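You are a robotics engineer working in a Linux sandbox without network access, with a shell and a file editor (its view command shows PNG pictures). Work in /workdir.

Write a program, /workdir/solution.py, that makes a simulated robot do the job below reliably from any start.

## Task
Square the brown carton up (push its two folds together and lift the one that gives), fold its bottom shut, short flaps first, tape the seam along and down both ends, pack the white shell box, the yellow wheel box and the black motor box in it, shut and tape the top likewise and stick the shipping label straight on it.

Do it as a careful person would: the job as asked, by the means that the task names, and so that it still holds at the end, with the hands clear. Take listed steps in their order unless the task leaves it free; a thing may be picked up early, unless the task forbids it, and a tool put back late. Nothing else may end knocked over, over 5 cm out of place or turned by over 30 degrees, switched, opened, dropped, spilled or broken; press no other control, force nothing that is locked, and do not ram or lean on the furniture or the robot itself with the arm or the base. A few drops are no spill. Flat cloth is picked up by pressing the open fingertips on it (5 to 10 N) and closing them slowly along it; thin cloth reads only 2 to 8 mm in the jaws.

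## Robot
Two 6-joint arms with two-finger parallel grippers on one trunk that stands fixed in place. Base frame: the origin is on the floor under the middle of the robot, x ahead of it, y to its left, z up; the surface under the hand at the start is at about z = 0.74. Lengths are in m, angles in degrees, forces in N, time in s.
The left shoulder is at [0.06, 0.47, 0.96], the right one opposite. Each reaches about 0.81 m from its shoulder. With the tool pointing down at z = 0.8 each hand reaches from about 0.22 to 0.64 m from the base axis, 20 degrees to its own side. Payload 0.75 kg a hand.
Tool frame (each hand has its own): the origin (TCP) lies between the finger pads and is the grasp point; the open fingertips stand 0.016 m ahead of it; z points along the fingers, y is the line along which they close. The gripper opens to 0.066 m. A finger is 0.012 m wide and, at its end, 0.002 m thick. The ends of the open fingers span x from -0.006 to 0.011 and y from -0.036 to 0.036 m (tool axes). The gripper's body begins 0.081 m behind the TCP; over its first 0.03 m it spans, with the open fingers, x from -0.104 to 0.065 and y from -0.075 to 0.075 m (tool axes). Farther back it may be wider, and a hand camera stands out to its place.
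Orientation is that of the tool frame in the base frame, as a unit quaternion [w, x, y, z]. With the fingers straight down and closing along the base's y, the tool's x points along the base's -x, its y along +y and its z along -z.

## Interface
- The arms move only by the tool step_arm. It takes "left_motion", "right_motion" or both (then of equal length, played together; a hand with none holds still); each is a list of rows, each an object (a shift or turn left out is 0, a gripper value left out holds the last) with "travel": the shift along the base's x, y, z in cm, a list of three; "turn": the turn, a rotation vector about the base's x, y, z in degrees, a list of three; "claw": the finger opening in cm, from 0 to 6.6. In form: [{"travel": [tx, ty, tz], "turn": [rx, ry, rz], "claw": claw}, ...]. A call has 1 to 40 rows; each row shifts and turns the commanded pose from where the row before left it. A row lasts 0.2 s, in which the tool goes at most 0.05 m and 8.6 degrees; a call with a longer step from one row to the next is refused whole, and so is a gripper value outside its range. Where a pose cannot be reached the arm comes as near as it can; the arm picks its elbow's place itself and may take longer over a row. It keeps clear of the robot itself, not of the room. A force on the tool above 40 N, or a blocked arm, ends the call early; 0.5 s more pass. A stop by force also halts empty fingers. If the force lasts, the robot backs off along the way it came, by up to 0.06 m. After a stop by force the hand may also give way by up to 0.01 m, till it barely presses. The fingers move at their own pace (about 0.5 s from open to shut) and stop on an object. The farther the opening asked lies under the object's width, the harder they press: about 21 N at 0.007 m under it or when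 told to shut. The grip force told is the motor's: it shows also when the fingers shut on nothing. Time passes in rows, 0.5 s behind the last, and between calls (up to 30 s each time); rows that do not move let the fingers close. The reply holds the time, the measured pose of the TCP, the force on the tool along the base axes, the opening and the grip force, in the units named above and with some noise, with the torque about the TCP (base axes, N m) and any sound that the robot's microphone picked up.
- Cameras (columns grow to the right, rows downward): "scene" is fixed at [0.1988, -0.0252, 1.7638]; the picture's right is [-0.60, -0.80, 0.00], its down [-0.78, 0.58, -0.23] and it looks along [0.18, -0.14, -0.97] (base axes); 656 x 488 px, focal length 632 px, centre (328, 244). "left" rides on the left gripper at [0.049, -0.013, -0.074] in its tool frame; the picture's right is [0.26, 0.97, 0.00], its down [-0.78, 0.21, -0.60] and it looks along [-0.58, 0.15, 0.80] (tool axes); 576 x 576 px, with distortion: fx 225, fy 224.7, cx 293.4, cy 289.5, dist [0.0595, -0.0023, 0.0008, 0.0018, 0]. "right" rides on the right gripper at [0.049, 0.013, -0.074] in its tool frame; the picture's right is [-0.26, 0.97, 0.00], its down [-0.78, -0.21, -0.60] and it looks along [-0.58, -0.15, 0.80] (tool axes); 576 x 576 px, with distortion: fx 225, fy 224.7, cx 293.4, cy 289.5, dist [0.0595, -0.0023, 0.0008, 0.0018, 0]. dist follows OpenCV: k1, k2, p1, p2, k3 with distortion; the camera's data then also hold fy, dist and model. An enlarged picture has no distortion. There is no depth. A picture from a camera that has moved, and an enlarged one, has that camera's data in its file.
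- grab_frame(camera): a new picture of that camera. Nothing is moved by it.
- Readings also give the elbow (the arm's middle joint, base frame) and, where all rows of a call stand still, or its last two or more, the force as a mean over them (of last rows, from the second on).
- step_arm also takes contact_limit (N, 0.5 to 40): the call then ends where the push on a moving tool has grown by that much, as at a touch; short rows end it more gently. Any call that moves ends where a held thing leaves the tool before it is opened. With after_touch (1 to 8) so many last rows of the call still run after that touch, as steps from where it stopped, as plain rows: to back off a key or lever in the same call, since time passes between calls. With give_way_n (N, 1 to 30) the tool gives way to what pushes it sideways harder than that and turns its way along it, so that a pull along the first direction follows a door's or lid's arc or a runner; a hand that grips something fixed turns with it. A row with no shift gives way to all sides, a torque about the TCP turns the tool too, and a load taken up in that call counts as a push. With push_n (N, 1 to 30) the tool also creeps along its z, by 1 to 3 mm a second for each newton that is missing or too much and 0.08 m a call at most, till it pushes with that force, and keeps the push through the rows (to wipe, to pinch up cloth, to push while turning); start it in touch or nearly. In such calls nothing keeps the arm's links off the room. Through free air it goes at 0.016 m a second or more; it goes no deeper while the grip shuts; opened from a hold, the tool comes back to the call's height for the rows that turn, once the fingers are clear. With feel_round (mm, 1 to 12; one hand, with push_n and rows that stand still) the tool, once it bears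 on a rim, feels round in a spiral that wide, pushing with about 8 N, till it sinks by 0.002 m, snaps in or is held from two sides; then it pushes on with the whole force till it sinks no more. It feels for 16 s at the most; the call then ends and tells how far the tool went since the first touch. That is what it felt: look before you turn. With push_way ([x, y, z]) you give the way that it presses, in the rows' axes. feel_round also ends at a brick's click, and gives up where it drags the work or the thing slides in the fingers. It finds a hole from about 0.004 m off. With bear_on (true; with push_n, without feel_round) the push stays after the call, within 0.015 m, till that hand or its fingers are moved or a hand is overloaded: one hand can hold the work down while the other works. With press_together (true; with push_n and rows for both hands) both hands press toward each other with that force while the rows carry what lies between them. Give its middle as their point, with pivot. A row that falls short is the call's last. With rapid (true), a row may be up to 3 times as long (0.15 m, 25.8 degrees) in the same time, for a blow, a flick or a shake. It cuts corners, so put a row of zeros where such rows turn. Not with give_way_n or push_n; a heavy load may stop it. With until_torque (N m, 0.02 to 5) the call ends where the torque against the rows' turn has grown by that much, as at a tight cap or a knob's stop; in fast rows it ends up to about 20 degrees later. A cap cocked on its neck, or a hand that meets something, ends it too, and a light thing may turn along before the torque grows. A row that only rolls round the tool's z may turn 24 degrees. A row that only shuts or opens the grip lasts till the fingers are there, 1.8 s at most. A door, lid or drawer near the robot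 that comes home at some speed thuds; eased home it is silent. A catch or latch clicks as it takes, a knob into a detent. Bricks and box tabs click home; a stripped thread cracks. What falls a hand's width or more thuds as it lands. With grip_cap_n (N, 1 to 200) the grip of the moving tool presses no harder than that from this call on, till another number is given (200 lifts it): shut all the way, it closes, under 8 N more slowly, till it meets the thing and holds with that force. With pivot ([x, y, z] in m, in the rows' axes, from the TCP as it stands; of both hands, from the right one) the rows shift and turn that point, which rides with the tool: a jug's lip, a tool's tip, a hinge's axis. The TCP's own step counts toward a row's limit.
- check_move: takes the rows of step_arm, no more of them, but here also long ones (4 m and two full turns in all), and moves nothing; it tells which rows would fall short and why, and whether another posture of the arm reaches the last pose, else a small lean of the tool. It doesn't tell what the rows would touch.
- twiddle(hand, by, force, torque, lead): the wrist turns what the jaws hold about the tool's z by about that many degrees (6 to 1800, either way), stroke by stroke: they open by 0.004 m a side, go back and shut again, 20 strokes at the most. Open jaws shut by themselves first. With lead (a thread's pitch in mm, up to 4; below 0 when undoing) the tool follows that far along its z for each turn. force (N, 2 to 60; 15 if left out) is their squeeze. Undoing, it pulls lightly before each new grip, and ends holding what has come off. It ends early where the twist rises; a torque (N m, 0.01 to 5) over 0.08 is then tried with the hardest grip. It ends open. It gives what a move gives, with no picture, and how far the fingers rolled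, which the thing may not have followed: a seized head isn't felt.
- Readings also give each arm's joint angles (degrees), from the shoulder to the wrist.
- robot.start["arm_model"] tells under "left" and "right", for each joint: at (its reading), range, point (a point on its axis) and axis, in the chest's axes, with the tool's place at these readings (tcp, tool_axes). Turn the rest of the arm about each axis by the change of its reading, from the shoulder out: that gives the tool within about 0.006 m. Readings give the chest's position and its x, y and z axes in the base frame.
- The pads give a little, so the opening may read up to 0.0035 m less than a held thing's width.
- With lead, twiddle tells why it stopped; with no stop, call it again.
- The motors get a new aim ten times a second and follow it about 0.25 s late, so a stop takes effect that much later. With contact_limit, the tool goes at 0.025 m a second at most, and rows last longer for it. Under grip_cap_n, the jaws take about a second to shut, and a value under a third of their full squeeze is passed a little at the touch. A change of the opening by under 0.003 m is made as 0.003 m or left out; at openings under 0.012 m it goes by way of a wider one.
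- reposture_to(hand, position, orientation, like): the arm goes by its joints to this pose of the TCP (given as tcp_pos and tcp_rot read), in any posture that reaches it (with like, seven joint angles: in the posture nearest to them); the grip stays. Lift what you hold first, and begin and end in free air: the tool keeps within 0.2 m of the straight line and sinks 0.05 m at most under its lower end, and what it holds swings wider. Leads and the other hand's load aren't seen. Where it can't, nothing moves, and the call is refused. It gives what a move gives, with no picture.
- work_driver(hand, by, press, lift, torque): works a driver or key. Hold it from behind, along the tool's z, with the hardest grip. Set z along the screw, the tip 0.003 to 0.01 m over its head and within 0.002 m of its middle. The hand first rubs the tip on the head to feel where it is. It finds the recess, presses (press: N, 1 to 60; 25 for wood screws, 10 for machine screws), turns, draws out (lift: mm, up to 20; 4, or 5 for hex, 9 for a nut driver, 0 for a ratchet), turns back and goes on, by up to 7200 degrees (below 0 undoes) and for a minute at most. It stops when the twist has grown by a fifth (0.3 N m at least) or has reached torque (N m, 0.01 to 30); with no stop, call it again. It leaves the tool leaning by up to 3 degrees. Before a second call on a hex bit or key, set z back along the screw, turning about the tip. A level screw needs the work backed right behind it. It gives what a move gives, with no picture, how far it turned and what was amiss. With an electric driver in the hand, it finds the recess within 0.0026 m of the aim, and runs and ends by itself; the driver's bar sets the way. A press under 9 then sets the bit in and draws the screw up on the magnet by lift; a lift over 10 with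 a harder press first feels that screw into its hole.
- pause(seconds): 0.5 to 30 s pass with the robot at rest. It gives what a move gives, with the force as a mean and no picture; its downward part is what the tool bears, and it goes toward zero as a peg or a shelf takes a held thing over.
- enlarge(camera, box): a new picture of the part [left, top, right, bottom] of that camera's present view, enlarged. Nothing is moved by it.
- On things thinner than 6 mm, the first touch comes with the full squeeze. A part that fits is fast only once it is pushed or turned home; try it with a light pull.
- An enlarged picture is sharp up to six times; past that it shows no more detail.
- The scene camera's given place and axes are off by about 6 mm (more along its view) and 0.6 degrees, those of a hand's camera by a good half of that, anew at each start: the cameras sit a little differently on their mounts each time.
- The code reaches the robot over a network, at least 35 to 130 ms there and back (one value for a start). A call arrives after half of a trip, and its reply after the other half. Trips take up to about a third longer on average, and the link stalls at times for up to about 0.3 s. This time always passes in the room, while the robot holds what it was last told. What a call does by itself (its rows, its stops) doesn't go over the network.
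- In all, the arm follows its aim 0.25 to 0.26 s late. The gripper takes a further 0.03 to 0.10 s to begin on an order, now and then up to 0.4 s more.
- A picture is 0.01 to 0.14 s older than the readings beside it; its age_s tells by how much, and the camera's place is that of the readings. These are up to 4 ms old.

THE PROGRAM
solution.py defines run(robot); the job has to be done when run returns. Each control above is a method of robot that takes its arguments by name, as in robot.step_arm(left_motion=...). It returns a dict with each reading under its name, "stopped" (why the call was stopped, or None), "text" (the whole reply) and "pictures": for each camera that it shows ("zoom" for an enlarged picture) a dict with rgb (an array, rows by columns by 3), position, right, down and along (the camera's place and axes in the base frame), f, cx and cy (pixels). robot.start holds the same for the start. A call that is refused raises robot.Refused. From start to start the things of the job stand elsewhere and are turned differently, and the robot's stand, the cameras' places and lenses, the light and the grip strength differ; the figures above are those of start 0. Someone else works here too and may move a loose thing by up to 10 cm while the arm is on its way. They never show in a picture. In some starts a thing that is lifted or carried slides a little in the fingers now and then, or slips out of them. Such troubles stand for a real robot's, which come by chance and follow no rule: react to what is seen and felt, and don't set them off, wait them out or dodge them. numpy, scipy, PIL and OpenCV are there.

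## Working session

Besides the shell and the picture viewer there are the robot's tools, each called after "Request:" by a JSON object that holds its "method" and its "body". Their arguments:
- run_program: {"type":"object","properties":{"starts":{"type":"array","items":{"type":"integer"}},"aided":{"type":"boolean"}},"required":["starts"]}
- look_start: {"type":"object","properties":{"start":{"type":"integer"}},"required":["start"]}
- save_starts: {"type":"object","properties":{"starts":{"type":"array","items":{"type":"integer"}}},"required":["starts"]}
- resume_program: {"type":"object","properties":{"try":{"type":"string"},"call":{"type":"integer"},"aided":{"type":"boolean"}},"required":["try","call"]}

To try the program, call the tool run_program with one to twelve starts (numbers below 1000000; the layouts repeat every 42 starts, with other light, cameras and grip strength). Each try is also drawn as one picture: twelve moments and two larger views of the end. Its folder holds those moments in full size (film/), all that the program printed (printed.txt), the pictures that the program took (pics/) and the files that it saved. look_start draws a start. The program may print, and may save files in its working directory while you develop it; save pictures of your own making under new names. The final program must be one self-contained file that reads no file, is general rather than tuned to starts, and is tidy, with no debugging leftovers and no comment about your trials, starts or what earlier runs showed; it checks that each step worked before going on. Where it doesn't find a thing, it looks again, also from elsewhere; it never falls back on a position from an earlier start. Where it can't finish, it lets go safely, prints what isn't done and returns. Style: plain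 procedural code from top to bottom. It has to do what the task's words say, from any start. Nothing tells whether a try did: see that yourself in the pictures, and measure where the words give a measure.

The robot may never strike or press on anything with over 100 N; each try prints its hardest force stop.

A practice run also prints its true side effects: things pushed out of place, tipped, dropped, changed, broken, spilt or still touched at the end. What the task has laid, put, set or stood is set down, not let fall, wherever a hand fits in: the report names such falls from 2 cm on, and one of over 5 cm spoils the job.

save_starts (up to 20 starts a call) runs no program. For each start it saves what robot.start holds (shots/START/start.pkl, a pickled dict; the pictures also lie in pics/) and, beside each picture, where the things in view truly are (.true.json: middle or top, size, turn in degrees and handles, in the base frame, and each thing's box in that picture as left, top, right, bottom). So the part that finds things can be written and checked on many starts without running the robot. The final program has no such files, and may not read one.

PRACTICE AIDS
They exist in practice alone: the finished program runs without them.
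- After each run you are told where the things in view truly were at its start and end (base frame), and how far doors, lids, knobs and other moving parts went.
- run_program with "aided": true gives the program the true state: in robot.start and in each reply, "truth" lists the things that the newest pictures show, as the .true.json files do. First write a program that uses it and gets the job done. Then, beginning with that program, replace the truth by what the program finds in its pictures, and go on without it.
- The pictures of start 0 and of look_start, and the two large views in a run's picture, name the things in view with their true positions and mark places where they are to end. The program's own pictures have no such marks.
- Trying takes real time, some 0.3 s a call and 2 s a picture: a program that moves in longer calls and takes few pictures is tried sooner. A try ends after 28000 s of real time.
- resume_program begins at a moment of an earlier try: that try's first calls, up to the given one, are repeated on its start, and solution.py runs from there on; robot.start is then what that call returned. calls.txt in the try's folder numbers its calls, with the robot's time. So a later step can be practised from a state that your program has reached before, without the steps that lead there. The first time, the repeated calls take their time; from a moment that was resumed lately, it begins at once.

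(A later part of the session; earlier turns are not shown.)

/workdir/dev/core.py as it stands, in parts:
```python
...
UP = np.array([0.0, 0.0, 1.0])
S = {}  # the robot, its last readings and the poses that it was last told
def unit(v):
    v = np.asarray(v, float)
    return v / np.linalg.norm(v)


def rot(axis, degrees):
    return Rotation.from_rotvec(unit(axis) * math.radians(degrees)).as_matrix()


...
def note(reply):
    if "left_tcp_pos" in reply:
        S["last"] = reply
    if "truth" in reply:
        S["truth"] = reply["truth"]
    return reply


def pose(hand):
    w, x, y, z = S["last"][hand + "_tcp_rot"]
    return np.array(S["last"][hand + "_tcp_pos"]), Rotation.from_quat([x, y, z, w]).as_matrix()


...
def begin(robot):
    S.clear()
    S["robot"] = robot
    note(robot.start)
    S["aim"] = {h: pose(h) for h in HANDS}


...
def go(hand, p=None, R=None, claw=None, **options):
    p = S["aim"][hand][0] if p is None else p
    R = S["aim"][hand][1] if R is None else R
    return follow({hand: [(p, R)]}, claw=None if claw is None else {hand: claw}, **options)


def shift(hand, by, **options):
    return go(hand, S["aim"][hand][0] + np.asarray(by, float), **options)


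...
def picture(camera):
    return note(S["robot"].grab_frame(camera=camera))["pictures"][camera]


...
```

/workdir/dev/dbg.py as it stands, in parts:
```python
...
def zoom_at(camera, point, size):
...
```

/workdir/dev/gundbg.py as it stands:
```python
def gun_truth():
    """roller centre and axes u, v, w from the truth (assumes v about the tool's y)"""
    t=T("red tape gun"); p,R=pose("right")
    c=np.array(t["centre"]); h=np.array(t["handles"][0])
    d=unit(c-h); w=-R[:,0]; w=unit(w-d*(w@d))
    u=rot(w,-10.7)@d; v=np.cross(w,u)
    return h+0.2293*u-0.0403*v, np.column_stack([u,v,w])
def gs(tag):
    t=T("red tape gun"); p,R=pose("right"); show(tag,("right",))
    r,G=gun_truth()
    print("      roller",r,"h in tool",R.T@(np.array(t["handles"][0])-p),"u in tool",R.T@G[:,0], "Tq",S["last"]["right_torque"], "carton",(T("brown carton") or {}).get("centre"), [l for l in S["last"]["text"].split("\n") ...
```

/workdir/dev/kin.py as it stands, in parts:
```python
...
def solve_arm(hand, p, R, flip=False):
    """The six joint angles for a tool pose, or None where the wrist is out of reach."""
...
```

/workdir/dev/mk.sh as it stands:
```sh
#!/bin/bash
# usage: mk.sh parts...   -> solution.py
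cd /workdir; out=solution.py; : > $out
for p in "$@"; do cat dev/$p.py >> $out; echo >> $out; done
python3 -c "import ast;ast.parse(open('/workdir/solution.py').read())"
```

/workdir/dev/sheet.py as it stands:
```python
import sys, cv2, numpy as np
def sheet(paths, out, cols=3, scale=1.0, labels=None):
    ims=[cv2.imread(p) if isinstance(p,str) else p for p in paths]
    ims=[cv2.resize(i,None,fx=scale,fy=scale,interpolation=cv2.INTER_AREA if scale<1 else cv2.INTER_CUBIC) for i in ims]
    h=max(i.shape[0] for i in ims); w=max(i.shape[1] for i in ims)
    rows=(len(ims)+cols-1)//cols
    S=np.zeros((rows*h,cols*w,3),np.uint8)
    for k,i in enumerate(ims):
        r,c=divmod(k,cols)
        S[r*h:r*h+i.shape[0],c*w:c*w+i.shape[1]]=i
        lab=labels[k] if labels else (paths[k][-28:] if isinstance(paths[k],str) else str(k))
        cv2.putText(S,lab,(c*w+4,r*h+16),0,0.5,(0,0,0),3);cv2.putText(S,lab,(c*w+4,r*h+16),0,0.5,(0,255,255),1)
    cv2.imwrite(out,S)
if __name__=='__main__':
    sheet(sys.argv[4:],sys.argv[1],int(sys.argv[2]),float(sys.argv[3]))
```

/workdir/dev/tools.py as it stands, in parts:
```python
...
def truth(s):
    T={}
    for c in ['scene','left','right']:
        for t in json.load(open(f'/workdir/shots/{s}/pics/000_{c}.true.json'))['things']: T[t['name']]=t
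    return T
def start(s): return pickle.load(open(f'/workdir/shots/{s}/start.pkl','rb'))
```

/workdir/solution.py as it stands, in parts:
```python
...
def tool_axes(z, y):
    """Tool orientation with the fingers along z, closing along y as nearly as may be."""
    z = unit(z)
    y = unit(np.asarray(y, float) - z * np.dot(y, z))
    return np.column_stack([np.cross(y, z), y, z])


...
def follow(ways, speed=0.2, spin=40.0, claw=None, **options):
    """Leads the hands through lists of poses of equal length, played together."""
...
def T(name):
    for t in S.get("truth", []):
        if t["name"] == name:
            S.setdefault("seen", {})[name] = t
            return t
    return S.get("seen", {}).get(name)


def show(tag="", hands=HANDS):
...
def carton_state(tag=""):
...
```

```bash
cd /workdir; head -5 runs/009_start0/printed.txt | cut -c1-250; ls runs/009_start0/pics/; python3 dev/sheet.py dev/out/a.png 3 0.9 $(ls runs/009_start0/pics/*.png | tail -n 7|head -6)
```

```text
start          t=14.5 | r p=[ 0.419 -0.193  1.049] e=[0 0 0] r=[0. 0. 0.] F=[-6.9 -5.7 -8.4] o=0.0217 
      roller [ 0.471 -0.226  0.814] h in tool [0.01  0.006 0.014] u in tool [-0.28   0.016  0.96 ] Tq [-0.05, -0.05, -0.01] carton [0.361, -0.189, 0.742] []
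15 -0.277; 19 -0.241; 23 -0.187; 27 -0.095; 31 -0.033; 35 0.046; hang           t=23.6 | r p=[ 0.418 -0.169  1.048] e=[-2  2 -2] r=[-0.1 -0.2  0.1] F=[-7.9 -5.4 -9.3] o=0.0217 
      roller [ 0.394 -0.195  0.806] h in tool [0.011 0.006 0.012] u in tool [0.065 0.037 0.997] Tq [-0.01, -0.22, -0.03] carton [0.361, -0.189, 0.742] []
plumb          t=24.4 | r p=[ 0.423 -0.167  1.037] e=[  3   3 -13] r=[-0.7  1.7  0.1] F=[ 7.3  4.6 -0.5] o=0.0217 
021_right.json
021_right.png
028_zoom.json
028_zoom.png
034_zoom.json
034_zoom.png
035_scene.json
035_scene.png
036_zoom.json
036_zoom.png
038_zoom.json
038_zoom.png
039_zoom.json
039_zoom.png
040_scene.json
040_scene.png
```

View /workdir/dev/out/a.png

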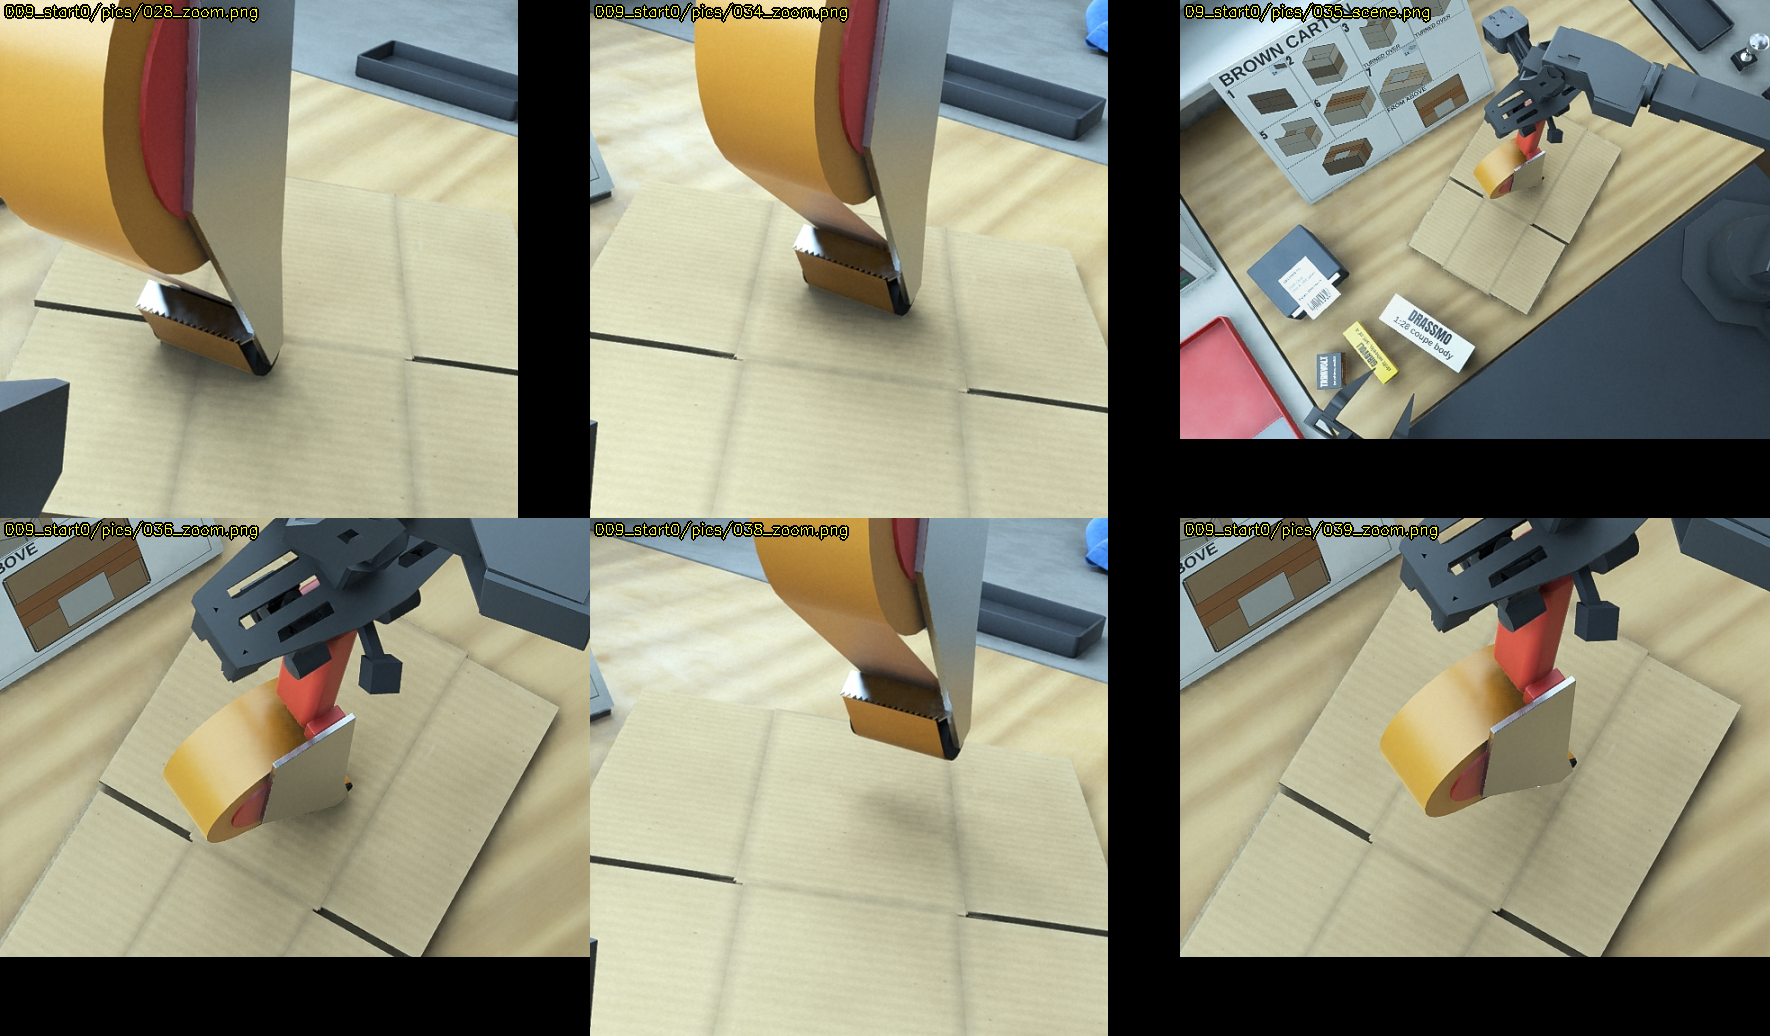

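```bash
cd /workdir; sed -n 14,28p runs/009_start0/calls.txt | tr '\n' ';'; sed -i 's/h+0.2293\*u-0.0403\*v/h+0.2354*u-0.033*v/' dev/gundbg.py; cat > dev/x.py <<'E'
def place(r,lean,yaw=0):
    """hand pose that puts the roller at r with the handle leaning by lean toward -y"""
    p,R=pose("right"); c,G=gun_truth()
    Gd=rot(UP,yaw)@rot([1,0,0],lean)@np.column_stack([[0,0,-1],[0,1,0],[1,0,0]])
    Q=Gd@G.T
    a,A=S["aim"]["right"]
    return r+Q@(a-c),Q@A
def run(robot):
    begin(robot)
    picture("left")
    for x,y,lean,dy in [(0.47,-0.25,40,-1),(0.33,-0.28,-35,-1),(0.42,-0.25,0,1)]:
        r=np.array([x,y,0.8])
        go("right",*place(r,lean),spin=20); go("right",*place(r,lean)); gs("over")
        shift("right",[0,0,0.764-gun_truth()[0][2]-0.022],speed=0.05); gs("down")
        note(robot.pause(seconds=2))
        zoom_at("left",gun_truth()[0],0.1)
        shift("right",[0,dy*0.07,0],speed=0.03); gs("drag")
        print([l for l in S["last"]["text"].split("\n") if not l.startswith(("left","right","chest","t:"))])
        shift("right",[0,0,0.06],speed=0.05); gs("up")
        zoom_at("left",gun_truth()[0]-[0,0,0.03],0.2)
E
dev/mk.sh core kin dbg gundbg x
```

```text
14 23.6 s step_arm;15 24.4 s step_arm;16 24.5 s grab_frame;17 28.6 s step_arm;18 29.8 s step_arm;19 30.5 s step_arm;20 31.4 s step_arm;21 32.2 s step_arm;22 32.3 s enlarge;23 33.5 s step_arm;24 34.6 s step_arm;25 35.8 s step_arm;26 37.0 s step_arm;27 37.1 s enlarge;28 37.1 s grab_frame;
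```

Request:
{"method": "resume_program", "body": {"try": "runs/009_start0", "call": 17, "aided": true}}

```text
start 0: the program ran to its end; ended at 68 s after 25 calls; force stops 0; side effects: parcel gun is still touched; picture: runs/010_start0/film.png
truly, at the start (base frame, m): brown carton middle [0.361, -0.189, 0.742], turned -67.0 degrees; white shell box middle [0.282, 0.018, 0.774], turned -160.0 degrees; brown carton inside top [0.32, -0.206, 0.818], turned -67.0 degrees; yellow wheel box middle [0.316, 0.117, 0.755], turned 4.0 degrees; black motor box middle [0.331, 0.189, 0.758], turned -32.0 degrees; shipping label middle [0.459, 0.133, 0.815], turned -82.0 degrees; label feeder middle [0.496, 0.138, 0.777], turned -82.0 degrees; brown carton left top flap middle [0.426, -0.123, 0.748], turned to 0.0 degrees (shut 90.0, open 0.0); brown carton back wall middle [0.42, -0.327, 0.751], turned to 178.0 degrees (shut 90.0, open 0.0); brown carton left wall middle [0.348, -0.156, 0.748], turned to 2.0 degrees (shut 90.0, open 0.0); brown carton back top flap middle [0.502, -0.292, 0.751], turned to 0.0 degrees (shut 90.0, open 0.0); brown carton back bottom flap middle [0.338, -0.361, 0.751], turned to 0.0 degrees (shut 90.0, open 0.0); brown carton front top flap middle [0.443, -0.154, 0.742], turned to 0.0 degrees (shut 90.0, open 0.0); brown carton left bottom flap middle [0.269, -0.19, 0.748], turned to 0.0 degrees (shut 90.0, open 0.0); red tape gun middle [0.389, -0.549, 0.769], turned 7.0 degrees; brown carton front bottom flap middle [0.28, -0.223, 0.742], turned to 0.0 degrees (shut 90.0, open 0.0)
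truly, at the end (base frame, m): brown carton middle [0.361, -0.189, 0.742], turned -67.0 degrees; white shell box middle [0.282, 0.018, 0.774], turned -160.0 degrees; brown carton inside top [0.32, -0.206, 0.818], turned -67.0 degrees; yellow wheel box middle [0.316, 0.117, 0.755], turned 4.0 degrees; black motor box middle [0.331, 0.189, 0.758], turned -32.0 degrees; shipping label middle [0.459, 0.133, 0.815], turned -82.0 degrees; red tape gun middle [0.417, -0.134, 0.959], turned -113.0 degrees; label feeder middle [0.496, 0.138, 0.777], turned -82.0 degrees; brown carton left top flap middle [0.426, -0.123, 0.748], turned to 0.3 degrees (shut 90.0, open 0.0); brown carton left wall middle [0.348, -0.156, 0.748], turned to 2.0 degrees (shut 90.0, open 0.0); brown carton front top flap middle [0.443, -0.154, 0.742], turned to 0.0 degrees (shut 90.0, open 0.0); brown carton left bottom flap middle [0.269, -0.19, 0.748], turned to 0.0 degrees (shut 90.0, open 0.0); brown carton back top flap middle [0.502, -0.292, 0.751], turned to 0.4 degrees (shut 90.0, open 0.0); carton leaflet middle [0.691, -0.152, 0.873], turned -93.0 degrees; red tote middle [0.375, 0.42, 0.754], turned -90.0 degrees; brown carton back wall middle [0.42, -0.327, 0.751], turned to 178.0 degrees (shut 90.0, open 0.0)
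truly, parts that move: brown carton left top flap turns from 90 (shut) to 0 (open) degrees: 0 at the start, 0 to 0.3 on the way, 0.3 at the end; brown carton back wall turns from 90 (shut) to 0 (open) degrees: 178 at the start, 178 to 178 on the way, 178 at the end; brown carton left wall turns from 90 (shut) to 0 (open) degrees: 2 at the start, 2 to 2 on the way, 2 at the end; brown carton back top flap turns from 90 (shut) to 0 (open) degrees: 0 at the start, 0 to 0.6 on the way, 0.4 at the end; brown carton back bottom flap turns from 90 (shut) to 0 (open) degrees: 0 at the start, 0 to 0.5 on the way, 0.5 at the end; brown carton front top flap turns from 90 (shut) to 0 (open) degrees: 0 at the start, 0 to 0.1 on the way, 0 at the end; brown carton left bottom flap turns from 90 (shut) to 0 (open) degrees: 0 at the start, 0 to 0 on the way, 0 at the end; brown carton front bottom flap turns from 90 (shut) to 0 (open) degrees: 0 at the start, 0 to 0.1 on the way, 0.1 at the end
ol [0.116 0.097 0.988] Tq [0.44, -0.23, -0.21] carton [0.361, -0.189, 0.746] []
[]
up             t=41.4 | r p=[ 0.471 -0.451  0.994] e=[-4 -3 -2] r=[ 1.9  1.3 -1.3] F=[ 0.3  0.3 -8.9] o=0.0217 
      roller [ 0.479 -0.318  0.784] h in tool [ 0.007 -0.001  0.011] u in tool [ 0.038 -0.005  0.999] Tq [-0.42, -0.15, -0.09] carton [0.361, -0.189, 0.742] []
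over           t=46.8 | r p=[ 0.34  -0.113  0.988] e=[-7  1 12] r=[ 2.6 -6.8  5.7] F=[ -6.4 -12.3  -6.5] o=0.0217 
      roller [ 0.356 -0.274  0.796] h in tool [0.013 0.007 0.016] u in tool [-0.162  0.028  0.986] Tq [0.36, -0.12, 0.06] carton [0.361, -0.189, 0.742] []
down           t=48.6 | r p=[ 0.34  -0.115  0.941] e=[-7 -1 19] r=[ 2.7 -7.5  5.3] F=[1.2 4.  4.1] o=0.0228 
      roller [ 0.356 -0.291  0.765] h in tool [0.013 0.007 0.015] u in tool [-0.152 -0.066  0.986] Tq [-0.75, 0.09, -0.09] carton [0.361, -0.189, 0.742] []
drag           t=54.2 | r p=[ 0.339 -0.184  0.937] e=[-7  0 15] r=[ 2.  -6.7  5.4] F=[5.3 8.2 8.8] o=0.0232 
      roller [ 0.341 -0.365  0.767] h in tool [0.014 0.008 0.014] u in tool [-0.1   -0.084  0.991] Tq [-0.7, 0.41, -0.13] carton [0.361, -0.189, 0.742] []
[]
up             t=56.0 | r p=[ 0.339 -0.184  0.979] e=[-8  0 -3] r=[ 0.9 -5.5  5.5] F=[-1.  -0.5 -8.2] o=0.0217 
      roller [ 0.337 -0.35   0.791] h in tool [0.013 0.007 0.015] u in tool [-0.101  0.033  0.994] Tq [0.43, -0.07, 0.07] carton [0.361, -0.189, 0.742] []
over           t=59.2 | r p=[ 0.436 -0.223  1.051] e=[ 0  0 -4] r=[ 1.  -6.4 -0.9] F=[ 8.7  6.1 -0.8] o=0.0217 
      roller [ 0.426 -0.25   0.801] h in tool [0.01  0.005 0.015] u in tool [-0.126  0.025  0.992] Tq [-0.17, 0.03, 0.01] carton [0.361, -0.189, 0.742] []
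down           t=61.0 | r p=[ 0.433 -0.223  1.013] e=[-4 -1 17] r=[ 2.4 -8.4 -0.9] F=[ 7.4  4.6 11.8] o=0.0220 
      roller [ 0.423 -0.25   0.764] h in tool [0.01  0.006 0.014] u in tool [-0.092  0.002  0.996] Tq [-0.5, 0.35, -0.07] carton [0.361, -0.189, 0.742] []
drag           t=66.6 | r p=[ 0.431 -0.157  1.012] e=[-5 -4 16] r=[ 2.3 -8.9 -0.7] F=[-8.7 -6.8 -2.5] o=0.0220 
      roller [ 0.422 -0.186  0.764] h in tool [0.011 0.006 0.014] u in tool [-0.085 -0.009  0.996] Tq [-0.32, -0.19, 0.01] carton [0.361, -0.189, 0.742] []
[]
up             t=68.4 | r p=[ 0.43  -0.155  1.066] e=[-6 -3 10] r=[ 2.2 -8.2 -0.7] F=[-10.1  -9.7  -9.8] o=0.0220 
      roller [ 0.416 -0.187  0.817] h in tool [0.011 0.005 0.015] u in tool [-0.076 -0.015  0.997] Tq [-0.01, -0.23, 0.03] carton [0.361, -0.189, 0.742] []
```

```bash
cd /workdir; head -7 runs/010_start0/printed.txt | cut -c1-150;  python3 dev/sheet.py dev/out/a.png 3 0.8 $(ls runs/010_start0/pics/*zoom.png)
```

```text
over           t=32.2 | r p=[ 0.473 -0.384  1.01 ] e=[-2 -5 17] r=[ 0.7 -1.3 -1.5] F=[ 1.1 -0.5 -1.1] o=0.0217 
      roller [ 0.47  -0.253  0.799] h in tool [0.007 0.    0.01 ] u in tool [ 0.131 -0.003  0.991] Tq [-0.45, 0.13, 0.12] carton [0.361, -0.189, 0.742
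down           t=34.0 | r p=[ 0.475 -0.379  0.962] e=[-1  0 25] r=[ 2.3 -1.8 -2.1] F=[ 1.6 -1.   6.5] o=0.0224 
      roller [ 0.478 -0.229  0.764] h in tool [ 0.006 -0.001  0.01 ] u in tool [0.125 0.074 0.989] Tq [0.59, 0.04, 0.13] carton [0.361, -0.189, 0.742]
drag           t=39.6 | r p=[ 0.472 -0.446  0.956] e=[-4  3 20] r=[ 2.4 -1.1 -2. ] F=[-6.   2.9  0.4] o=0.0228 
      roller [ 0.474 -0.291  0.762] h in tool [ 0.006 -0.002  0.01 ] u in tool [0.116 0.097 0.988] Tq [0.44, -0.23, -0.21] carton [0.361, -0.189, 0.74
[]
```

View /workdir/dev/out/a.png

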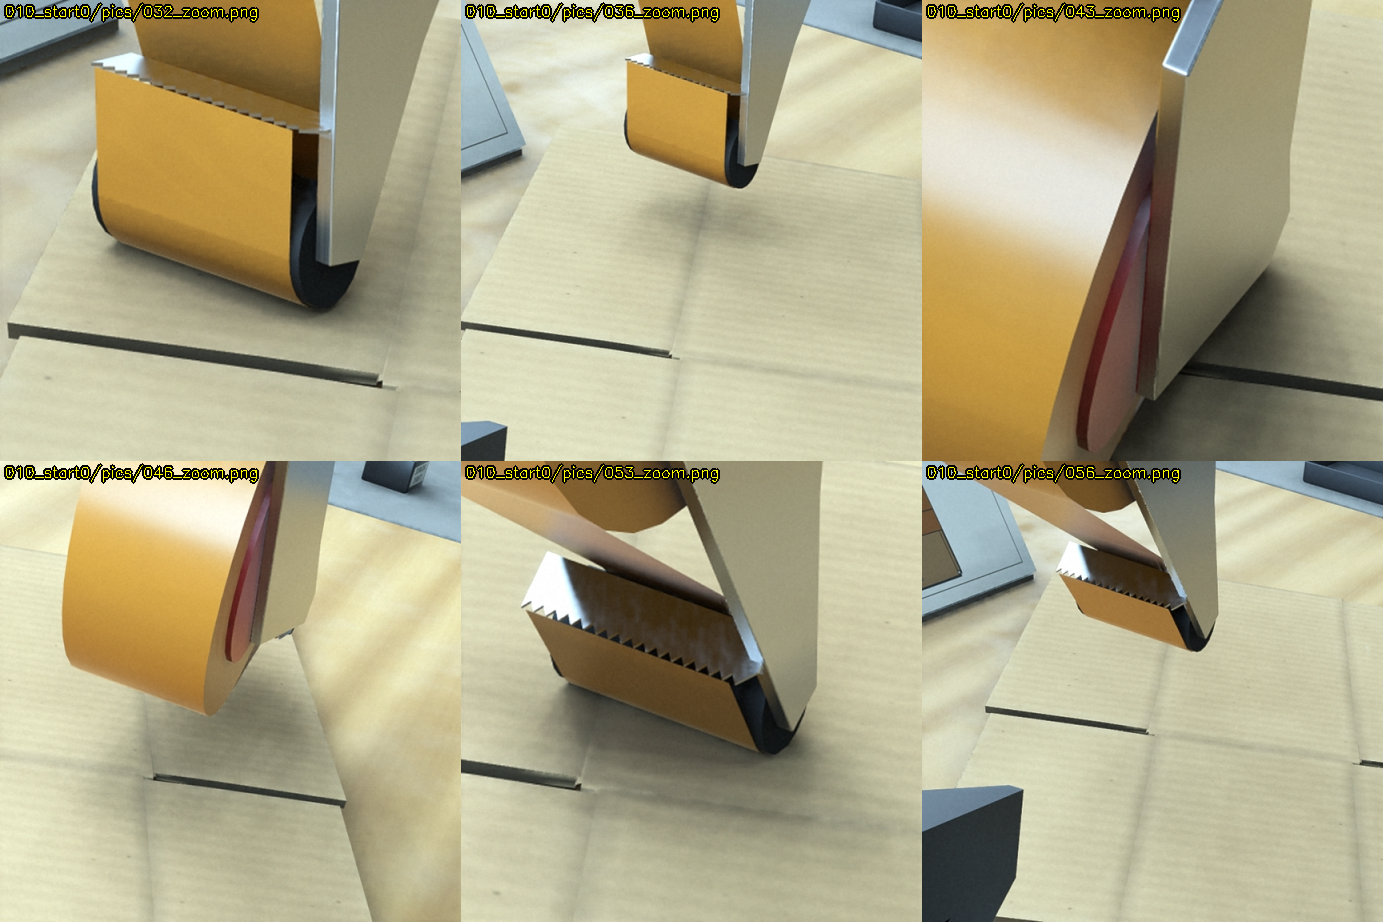

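```bash
cd /workdir
cat > dev/x.py <<'E'
def run(robot):
    begin(robot)
    c=np.array(T("brown carton")["centre"]); yaw=T("brown carton")["yaw"]
    a=rot(UP,yaw)[:,0]; b=np.cross(UP,a)   # a: left->right, b: bottom->top
    L=c-a*0.111; Rf=c+a*0.261; L[2]=Rf[2]=0.74
    RL=rot(b,-35)@tool_axes([0,0,-1],b)      # camera (tool x) away?
    RL=tool_axes(a*math.sin(0.6)-UP*math.cos(0.6),b)
    RR=tool_axes(-a*math.sin(0.15)-UP*math.cos(0.15),b)
    for h,R in (("left",RL),("right",RR)): print(h,R[:,0],solve_arm(h,L if h=="left" else Rf,R))
    RL=RL if RL[:,0]@a>0 else RL@rot(UP,180)
    RR=RR if RR[:,0]@a<0 else RR@rot(UP,180)
    for h,R in (("left",RL),("right",RR)): print(h,R[:,0],solve_arm(h,L if h=="left" else Rf,R))
    pl=L-a*0.025-RL[:,2]*0.016; pr=Rf+a*0.022-RR[:,2]*0.016
    follow({"left":[(pl+UP*0.1,RL)],"right":[(pr+UP*0.12,RR)]}); show("over")
    follow({"left":[(pl-UP*0.002,RL)],"right":[(pr-UP*0.006,RR)]},speed=0.08); show("down")
    picture("scene"); picture("left"); picture("right"); picture("scene")
    for k in range(8):
        follow({"left":[(S["aim"]["left"][0]+a*0.005,RL)],"right":[(S["aim"]["right"][0]-a*0.005,RR)]},speed=0.05); show("push"); carton_state()
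    for k in range(6):
        shift("right",UP*0.008-a*0.003); show("lift"); carton_state()
    picture("left"); picture("right"); picture("scene")
E
dev/mk.sh core kin dbg x
```

```text
(no output)
```

Request:
{"method": "run_program", "body": {"starts": [20], "aided": true}}

```text
start 20: the program ran to its end; ended at 16 s after 23 calls; force stops 0; side effects: parcel right is still touched; parcel back is still touched; parcel left is still touched; picture: runs/011_start20/film.png
truly, at the start (base frame, m): brown carton middle [0.468, -0.072, 0.742], turned -90.0 degrees; white shell box middle [0.364, 0.331, 0.774], turned 2.0 degrees; brown carton inside top [0.424, -0.072, 0.818], turned -90.0 degrees; yellow wheel box middle [0.452, 0.115, 0.755], turned 3.0 degrees; black motor box middle [0.568, 0.14, 0.758], turned 54.0 degrees; shipping label middle [0.523, 0.258, 0.815], turned -85.0 degrees; brown carton front bottom flap middle [0.38, -0.072, 0.742], turned to 0.0 degrees (shut 90.0, open 0.0); brown carton left bottom flap middle [0.383, -0.037, 0.748], turned to 0.0 degrees (shut 90.0, open 0.0); brown carton back bottom flap middle [0.38, -0.222, 0.751], turned to 0.0 degrees (shut 90.0, open 0.0); brown carton left wall middle [0.468, -0.037, 0.748], turned to 2.0 degrees (shut 90.0, open 0.0); brown carton back wall middle [0.469, -0.222, 0.751], turned to 178.0 degrees (shut 90.0, open 0.0); brown carton left top flap middle [0.553, -0.037, 0.748], turned to 0.0 degrees (shut 90.0, open 0.0); brown carton front top flap middle [0.557, -0.072, 0.742], turned to 0.0 degrees (shut 90.0, open 0.0); brown carton back top flap middle [0.558, -0.222, 0.751], turned to 0.0 degrees (shut 90.0, open 0.0); red tape gun middle [0.439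, -0.449, 0.769], turned 7.0 degrees
truly, at the end (base frame, m): brown carton middle [0.475, -0.071, 0.749], turned -92.0 degrees; white shell box middle [0.364, 0.331, 0.774], turned 2.0 degrees; brown carton inside top [0.43, -0.064, 0.826], turned -92.0 degrees; yellow wheel box middle [0.452, 0.116, 0.755], turned 3.0 degrees; black motor box middle [0.568, 0.14, 0.758], turned 54.0 degrees; shipping label middle [0.523, 0.258, 0.815], turned -85.0 degrees; brown carton left wall middle [0.476, -0.035, 0.753], turned to 2.0 degrees (shut 90.0, open 0.0); red tape gun middle [0.439, -0.449, 0.769], turned 7.0 degrees; brown carton back wall middle [0.471, -0.219, 0.769], turned to 178.0 degrees (shut 90.0, open 0.0); brown carton left bottom flap middle [0.391, -0.033, 0.753], turned to 0.0 degrees (shut 90.0, open 0.0); brown carton left top flap middle [0.56, -0.037, 0.753], turned to 0.0 degrees (shut 90.0, open 0.0); brown carton back bottom flap middle [0.382, -0.217, 0.769], turned to 0.0 degrees (shut 90.0, open 0.0); brown carton back top flap middle [0.559, -0.222, 0.769], turned to 0.0 degrees (shut 90.0, open 0.0); brown carton front bottom flap middle [0.386, -0.068, 0.749], turned to 0.1 degrees (shut 90.0, open 0.0); brown carton front top flap middle [0.563, -0.073, 0.75], turned to 0.0 degrees (shut 90.0, open 0.0); label feeder middle [0.56, 0.261, 0.777], turned -85.0 degrees
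truly, parts that move: brown carton front bottom flap turns from 90 (shut) to 0 (open) degrees: 0 at the start, 0 to 0.1 on the way, 0.1 at the end; brown carton left bottom flap turns from 90 (shut) to 0 (open) degrees: 0 at the start, 0 to 0 on the way, 0 at the end; brown carton back bottom flap turns from 90 (shut) to 0 (open) degrees: 0 at the start, 0 to 0 on the way, 0 at the end; brown carton left wall turns from 90 (shut) to 0 (open) degrees: 2 at the start, 2 to 2 on the way, 2 at the end; brown carton back wall turns from 90 (shut) to 0 (open) degrees: 178 at the start, 178 to 178 on the way, 178 at the end; brown carton left top flap turns from 90 (shut) to 0 (open) degrees: 0 at the start, 0 to 0 on the way, 0 at the end; brown carton front top flap turns from 90 (shut) to 0 (open) degrees: 0 at the start, 0 to 0 on the way, 0 at the end; brown carton back top flap turns from 90 (shut) to 0 (open) degrees: 0 at the start, 0 to 0 on the way, 0 at the end
5 -0.5  0.7] F=[ -7.7 -11.6   7.6] o=0.0659 
     c=[0.471, -0.069, 0.742] yaw=-91.0 tilt=0 bW=178 bb=0 bt=0 fb=0 ft=0 lW=2 lb=0 lt=0
push           t=10.9 | l p=[0.475 0.056 0.755] e=[ 7 18  3] r=[ 1.6 -0.7  1.2] F=[-11.5  21.3  11.9] o=0.0659 | r p=[ 0.465 -0.341  0.756] e=[ -3 -19   6] r=[-1.8 -0.4  1.3] F=[-10.2 -15.7   8.5] o=0.0659 
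     c=[0.473, -0.069, 0.742] yaw=-91.0 tilt=0 bW=178 bb=0 bt=0 fb=0 ft=0 lW=2 lb=0 lt=0
push           t=11.7 | l p=[0.477 0.055 0.755] e=[ 9 22  3] r=[ 2.  -0.9  0.8] F=[-14.   28.   15.7] o=0.0659 | r p=[ 0.466 -0.342  0.756] e=[ -2 -24   6] r=[-2.2 -0.5  1.6] F=[-10.  -19.5  10.1] o=0.0659 
     c=[0.475, -0.07, 0.742] yaw=-91.0 tilt=0 bW=178 bb=0 bt=0 fb=0 ft=0 lW=2 lb=0 lt=0
lift           t=12.4 | l p=[0.478 0.055 0.755] e=[10 22  3] r=[ 2.  -0.9  0.8] F=[-13.2  28.   15.7] o=0.0659 | r p=[ 0.465 -0.342  0.756] e=[ -3 -27  -1] r=[-2.6  0.1  1.5] F=[ -6.4 -19.    0.2] o=0.0659 
     c=[0.475, -0.07, 0.742] yaw=-91.0 tilt=0 bW=178 bb=0 bt=0 fb=0 ft=0 lW=2 lb=0 lt=0
lift           t=13.2 | l p=[0.478 0.055 0.755] e=[10 22  4] r=[ 1.9 -1.   0.8] F=[-11.6  28.2  16.2] o=0.0659 | r p=[ 0.463 -0.342  0.757] e=[ -6 -30  -8] r=[-2.9  0.9  1.4] F=[ -4.2 -20.9  -1.7] o=0.0659 
     c=[0.474, -0.071, 0.742] yaw=-92.0 tilt=0 bW=178 bb=0 bt=0 fb=0 ft=0 lW=2 lb=0 lt=0
lift           t=13.9 | l p=[0.478 0.055 0.755] e=[10 22  4] r=[ 2.  -1.   0.6] F=[-12.1  28.3  15.6] o=0.0659 | r p=[ 0.461 -0.342  0.759] e=[ -7 -33 -15] r=[-3.3  1.6  1.2] F=[ -1.1 -23.1  -3.4] o=0.0659 
     c=[0.474, -0.071, 0.743] yaw=-92.0 tilt=1 bW=178 bb=0 bt=0 fb=0 ft=0 lW=2 lb=0 lt=0
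lift           t=14.7 | l p=[0.478 0.055 0.755] e=[10 22  4] r=[ 2.  -1.   0.5] F=[-12.1  27.1  15.3] o=0.0659 | r p=[ 0.461 -0.342  0.764] e=[ -7 -36 -18] r=[-3.6  1.9  1.1] F=[ -0.4 -24.   -5.3] o=0.0659 
     c=[0.474, -0.071, 0.744] yaw=-92.0 tilt=1 bW=178 bb=0 bt=0 fb=0 ft=0 lW=2 lb=0 lt=0
lift           t=15.4 | l p=[0.478 0.055 0.755] e=[10 22  4] r=[ 2.  -1.   0.5] F=[-11.   27.9  15.8] o=0.0659 | r p=[ 0.463 -0.341  0.772] e=[ -5 -39 -18] r=[-3.8  1.9  1.4] F=[ -1.3 -24.7  -3.3] o=0.0659 
     c=[0.474, -0.071, 0.747] yaw=-92.0 tilt=3 bW=178 bb=0 bt=0 fb=0 ft=0 lW=2 lb=0 lt=0
lift           t=16.2 | l p=[0.478 0.055 0.755] e=[10 22  4] r=[ 2.  -1.   0.5] F=[-12.5  27.5  17.1] o=0.0659 | r p=[ 0.464 -0.34   0.781] e=[ -4 -41 -17] r=[-4.   1.9  1.4] F=[ -3.  -26.1  -2.6] o=0.0659 
     c=[0.475, -0.071, 0.749] yaw=-92.0 tilt=4 bW=178 bb=0 bt=0 fb=0 ft=0 lW=2 lb=0 lt=0
```

```bash
cd /workdir; python3 dev/sheet.py dev/out/a.png 3 0.8 $(ls runs/011_start20/pics/*.png | tail -3); sed -n 12,16p runs/011_start20/calls.txt; cat > dev/x.py <<'E'
def run(robot):
    begin(robot)
    a=np.array([0,-1.,0])
    picture("scene")
    for k in range(9):
        r=shift("right",-a*0.005+UP*(0.004 if k<3 else 0)); show("push"); carton_state()
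        if r: break
    picture("scene")
E
dev/mk.sh core kin dbg x
```

```text
12 10.2 s step_arm
13 10.9 s step_arm
14 11.7 s step_arm
15 12.4 s step_arm
16 13.2 s step_arm
```

View /workdir/dev/out/a.png

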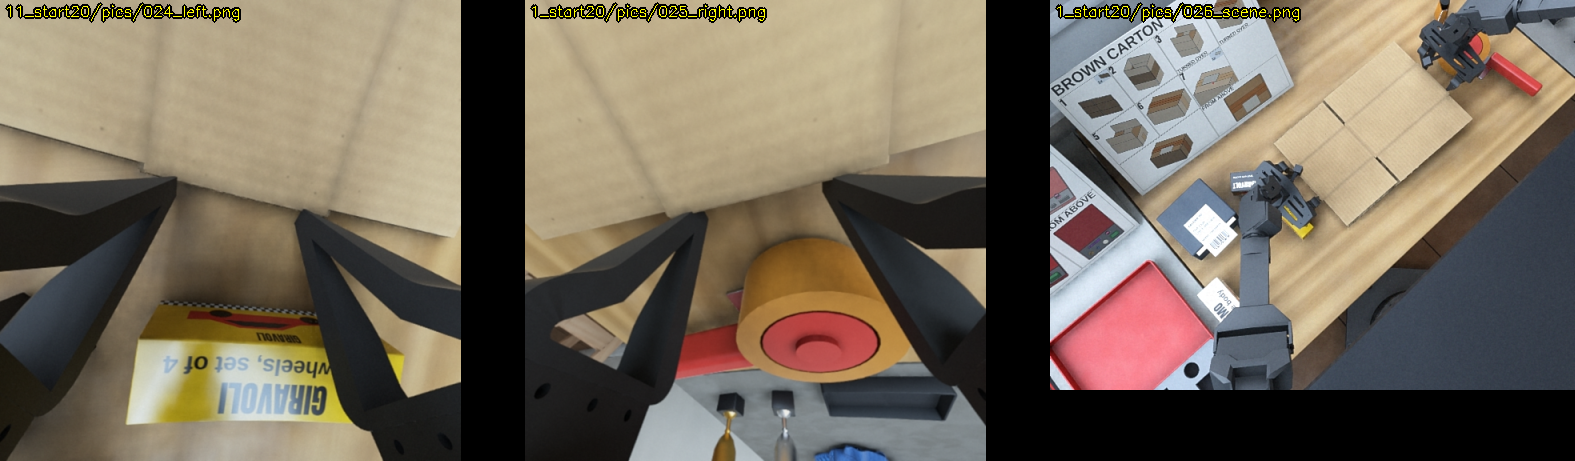

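Request:
{"method": "resume_program", "body": {"try": "runs/011_start20", "call": 14, "aided": true}}

```text
start 20: the program ran to its end; ended at 19 s after 11 calls; force stops 0; side effects: parcel back is still touched; parcel left is still touched; picture: runs/012_start20/film.png
truly, at the start (base frame, m): brown carton middle [0.468, -0.072, 0.742], turned -90.0 degrees; white shell box middle [0.364, 0.331, 0.774], turned 2.0 degrees; brown carton inside top [0.424, -0.072, 0.818], turned -90.0 degrees; yellow wheel box middle [0.452, 0.115, 0.755], turned 3.0 degrees; black motor box middle [0.568, 0.14, 0.758], turned 54.0 degrees; shipping label middle [0.523, 0.258, 0.815], turned -85.0 degrees; brown carton front bottom flap middle [0.38, -0.072, 0.742], turned to 0.0 degrees (shut 90.0, open 0.0); brown carton left bottom flap middle [0.383, -0.037, 0.748], turned to 0.0 degrees (shut 90.0, open 0.0); brown carton back bottom flap middle [0.38, -0.222, 0.751], turned to 0.0 degrees (shut 90.0, open 0.0); brown carton left wall middle [0.468, -0.037, 0.748], turned to 2.0 degrees (shut 90.0, open 0.0); brown carton back wall middle [0.469, -0.222, 0.751], turned to 178.0 degrees (shut 90.0, open 0.0); brown carton left top flap middle [0.553, -0.037, 0.748], turned to 0.0 degrees (shut 90.0, open 0.0); brown carton front top flap middle [0.557, -0.072, 0.742], turned to 0.0 degrees (shut 90.0, open 0.0); brown carton back top flap middle [0.558, -0.222, 0.751], turned to 0.0 degrees (shut 90.0, open 0.0); red tape gun middle [0.439, -0.449, 0.769], turned 7.0 degrees
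truly, at the end (base frame, m): brown carton middle [0.483, -0.067, 0.743], turned -90.0 degrees; white shell box middle [0.364, 0.331, 0.774], turned 2.0 degrees; brown carton inside top [0.438, -0.066, 0.819], turned -90.0 degrees; yellow wheel box middle [0.452, 0.116, 0.755], turned 3.0 degrees; black motor box middle [0.568, 0.14, 0.758], turned 54.0 degrees; shipping label middle [0.523, 0.258, 0.815], turned -85.0 degrees; brown carton left wall middle [0.483, -0.032, 0.749], turned to 2.2 degrees (shut 90.0, open 0.0); red tape gun middle [0.439, -0.449, 0.769], turned 7.0 degrees; brown carton left bottom flap middle [0.398, -0.032, 0.749], turned to 0.0 degrees (shut 90.0, open 0.0); brown carton back wall middle [0.483, -0.217, 0.754], turned to 177.8 degrees (shut 90.0, open 0.0); brown carton left top flap middle [0.568, -0.032, 0.749], turned to 0.0 degrees (shut 90.0, open 0.0); brown carton back bottom flap middle [0.394, -0.217, 0.754], turned to 0.0 degrees (shut 90.0, open 0.0); brown carton front bottom flap middle [0.394, -0.067, 0.743], turned to 0.1 degrees (shut 90.0, open 0.0); brown carton front top flap middle [0.571, -0.067, 0.743], turned to 0.0 degrees (shut 90.0, open 0.0); brown carton back top flap middle [0.571, -0.217, 0.754], turned to 0.0 degrees (shut 90.0, open 0.0); label feeder middle [0.56, 0.261, 0.777], turned -85.0 degrees
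truly, parts that move: brown carton front bottom flap turns from 90 (shut) to 0 (open) degrees: 0 at the start, 0 to 0.1 on the way, 0.1 at the end; brown carton left bottom flap turns from 90 (shut) to 0 (open) degrees: 0 at the start, 0 to 0 on the way, 0 at the end; brown carton back bottom flap turns from 90 (shut) to 0 (open) degrees: 0 at the start, 0 to 0 on the way, 0 at the end; brown carton left wall turns from 90 (shut) to 0 (open) degrees: 2 at the start, 2 to 2.2 on the way, 2.2 at the end; brown carton back wall turns from 90 (shut) to 0 (open) degrees: 178 at the start, 177.8 to 178 on the way, 177.8 at the end; brown carton left top flap turns from 90 (shut) to 0 (open) degrees: 0 at the start, 0 to 0 on the way, 0 at the end; brown carton front top flap turns from 90 (shut) to 0 (open) degrees: 0 at the start, 0 to 0.1 on the way, 0 at the end; brown carton back top flap turns from 90 (shut) to 0 (open) degrees: 0 at the start, 0 to 0 on the way, 0 at the end
r p=[ 0.466 -0.342  0.756] e=[ 0 -5 -4] r=[-0.4  0.1  0.2] F=[ -8.3 -21.7   4.1] o=0.0659 
     c=[0.475, -0.07, 0.742] yaw=-91.0 tilt=0 bW=178 bb=0 bt=0 fb=0 ft=0 lW=2 lb=0 lt=0
push           t=13.3 | l p=[0.478 0.055 0.755] e=[0 0 0] r=[0. 0. 0.] F=[-14.3  28.2  15.7] o=0.0659 | r p=[ 0.466 -0.341  0.757] e=[  0 -10  -7] r=[-0.8  0.5  0.3] F=[ -7.9 -25.7   2.1] o=0.0659 
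     c=[0.475, -0.07, 0.742] yaw=-91.0 tilt=0 bW=178 bb=0 bt=0 fb=0 ft=0 lW=2 lb=0 lt=0
push           t=14.0 | l p=[0.478 0.055 0.755] e=[0 0 0] r=[-0.1  0.1  0.1] F=[-12.3  29.1  15.6] o=0.0659 | r p=[ 0.467 -0.341  0.758] e=[  1 -15 -10] r=[-1.1  0.6  0.4] F=[ -6.8 -27.4   1.5] o=0.0659 
     c=[0.475, -0.07, 0.742] yaw=-91.0 tilt=0 bW=178 bb=0 bt=0 fb=0 ft=0 lW=2 lb=0 lt=0
push           t=14.8 | l p=[0.478 0.055 0.755] e=[1 0 0] r=[-0.1  0.1  0.1] F=[-11.5  28.6  16.9] o=0.0659 | r p=[ 0.468 -0.341  0.759] e=[  2 -20  -9] r=[-1.2  0.7  0.3] F=[ -9.1 -31.3   1.5] o=0.0659 
     c=[0.476, -0.07, 0.743] yaw=-91.0 tilt=0 bW=178 bb=0 bt=0 fb=0 ft=0 lW=2 lb=0 lt=0
push           t=15.6 | l p=[0.479 0.056 0.755] e=[2 1 0] r=[-0.   0.1  0.5] F=[-10.5  27.8  15.7] o=0.0659 | r p=[ 0.471 -0.341  0.76 ] e=[  5 -25  -8] r=[-1.4  0.6 -0.2] F=[ -8.5 -32.8   2.5] o=0.0659 
     c=[0.478, -0.07, 0.743] yaw=-91.0 tilt=1 bW=178 bb=0 bt=0 fb=0 ft=0 lW=2 lb=0 lt=0
push           t=16.3 | l p=[0.48  0.056 0.755] e=[3 1 0] r=[-0.   0.2  0.6] F=[-9.5 28.2 16.2] o=0.0659 | r p=[ 0.473 -0.341  0.76 ] e=[  7 -29  -8] r=[-1.5  0.5 -0.5] F=[ -8.5 -35.8   2.9] o=0.0659 
     c=[0.479, -0.069, 0.743] yaw=-90.0 tilt=1 bW=177 bb=0 bt=0 fb=0 ft=0 lW=2 lb=0 lt=0
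push           t=17.1 | l p=[0.481 0.057 0.754] e=[4 2 0] r=[-0.1  0.1  0.8] F=[-7.3 27.  13.9] o=0.0659 | r p=[ 0.475 -0.341  0.761] e=[  9 -34  -7] r=[-1.5  0.4 -1. ] F=[ -9.1 -35.    2.6] o=0.0659 
     c=[0.48, -0.068, 0.743] yaw=-90.0 tilt=1 bW=177 bb=0 bt=0 fb=0 ft=0 lW=2 lb=0 lt=0
push           t=17.8 | l p=[0.482 0.058 0.755] e=[4 3 0] r=[-0.1  0.2  1. ] F=[-9.  28.5 14.3] o=0.0659 | r p=[ 0.477 -0.34   0.761] e=[ 11 -39  -7] r=[-1.6  0.4 -1.6] F=[ -8.5 -37.    1.6] o=0.0659 
     c=[0.482, -0.068, 0.743] yaw=-90.0 tilt=1 bW=177 bb=0 bt=0 fb=0 ft=0 lW=2 lb=0 lt=0
push           t=18.6 | l p=[0.483 0.058 0.755] e=[5 3 0] r=[-0.1  0.2  1.1] F=[-7.8 27.9 15.7] o=0.0659 | r p=[ 0.478 -0.34   0.76 ] e=[ 12 -44  -8] r=[-1.7  0.3 -2. ] F=[ -8.1 -38.9   1.2] o=0.0659 
     c=[0.482, -0.067, 0.743] yaw=-90.0 tilt=0 bW=177 bb=0 bt=0 fb=0 ft=0 lW=2 lb=0 lt=0
```

```bash
cd /workdir; cat > dev/x.py <<'E'
def lean(toward,deg,close):
    return tool_axes(unit(toward)*math.sin(math.radians(deg))-UP*math.cos(math.radians(deg)),close)
def run(robot):
    begin(robot)
    c=np.array(T("brown carton")["centre"]); yaw=T("brown carton")["yaw"]
    a=rot(UP,yaw)[:,0]; b=np.cross(UP,a)   # a: left->right, b: bottom->top
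    L=c-a*0.111; Rf=c+a*0.261; L[2]=Rf[2]=0.74
    RL=lean(a,35,-a); RR=lean(-a,20,-a)
    pl=L-a*0.02-RL[:,2]*0.016; pr=Rf+a*0.018-RR[:,2]*0.016+RR[:,1]*0.033
    follow({"left":[(pl+UP*0.1,RL)],"right":[(pr+UP*0.12,RR)]},claw={"left":0}); show("over")
    follow({"left":[(pl-UP*0.004,RL)],"right":[(pr-UP*0.008,RR)]},speed=0.08); show("down")
    picture("left"); picture("right"); picture("scene")
    for k in range(9):
        follow({"left":[(S["aim"]["left"][0]+a*0.005,RL)],"right":[(S["aim"]["right"][0]-a*0.005,RR)]},speed=0.05); show("push"); carton_state()
        if T("brown carton left wall")["now"]>5: break
    for k in range(4):
        shift("right",UP*0.012-a*0.003); show("lift"); carton_state()
    picture("left"); picture("right"); picture("scene")
E
dev/mk.sh core kin dbg x
```

```text
(no output)
```

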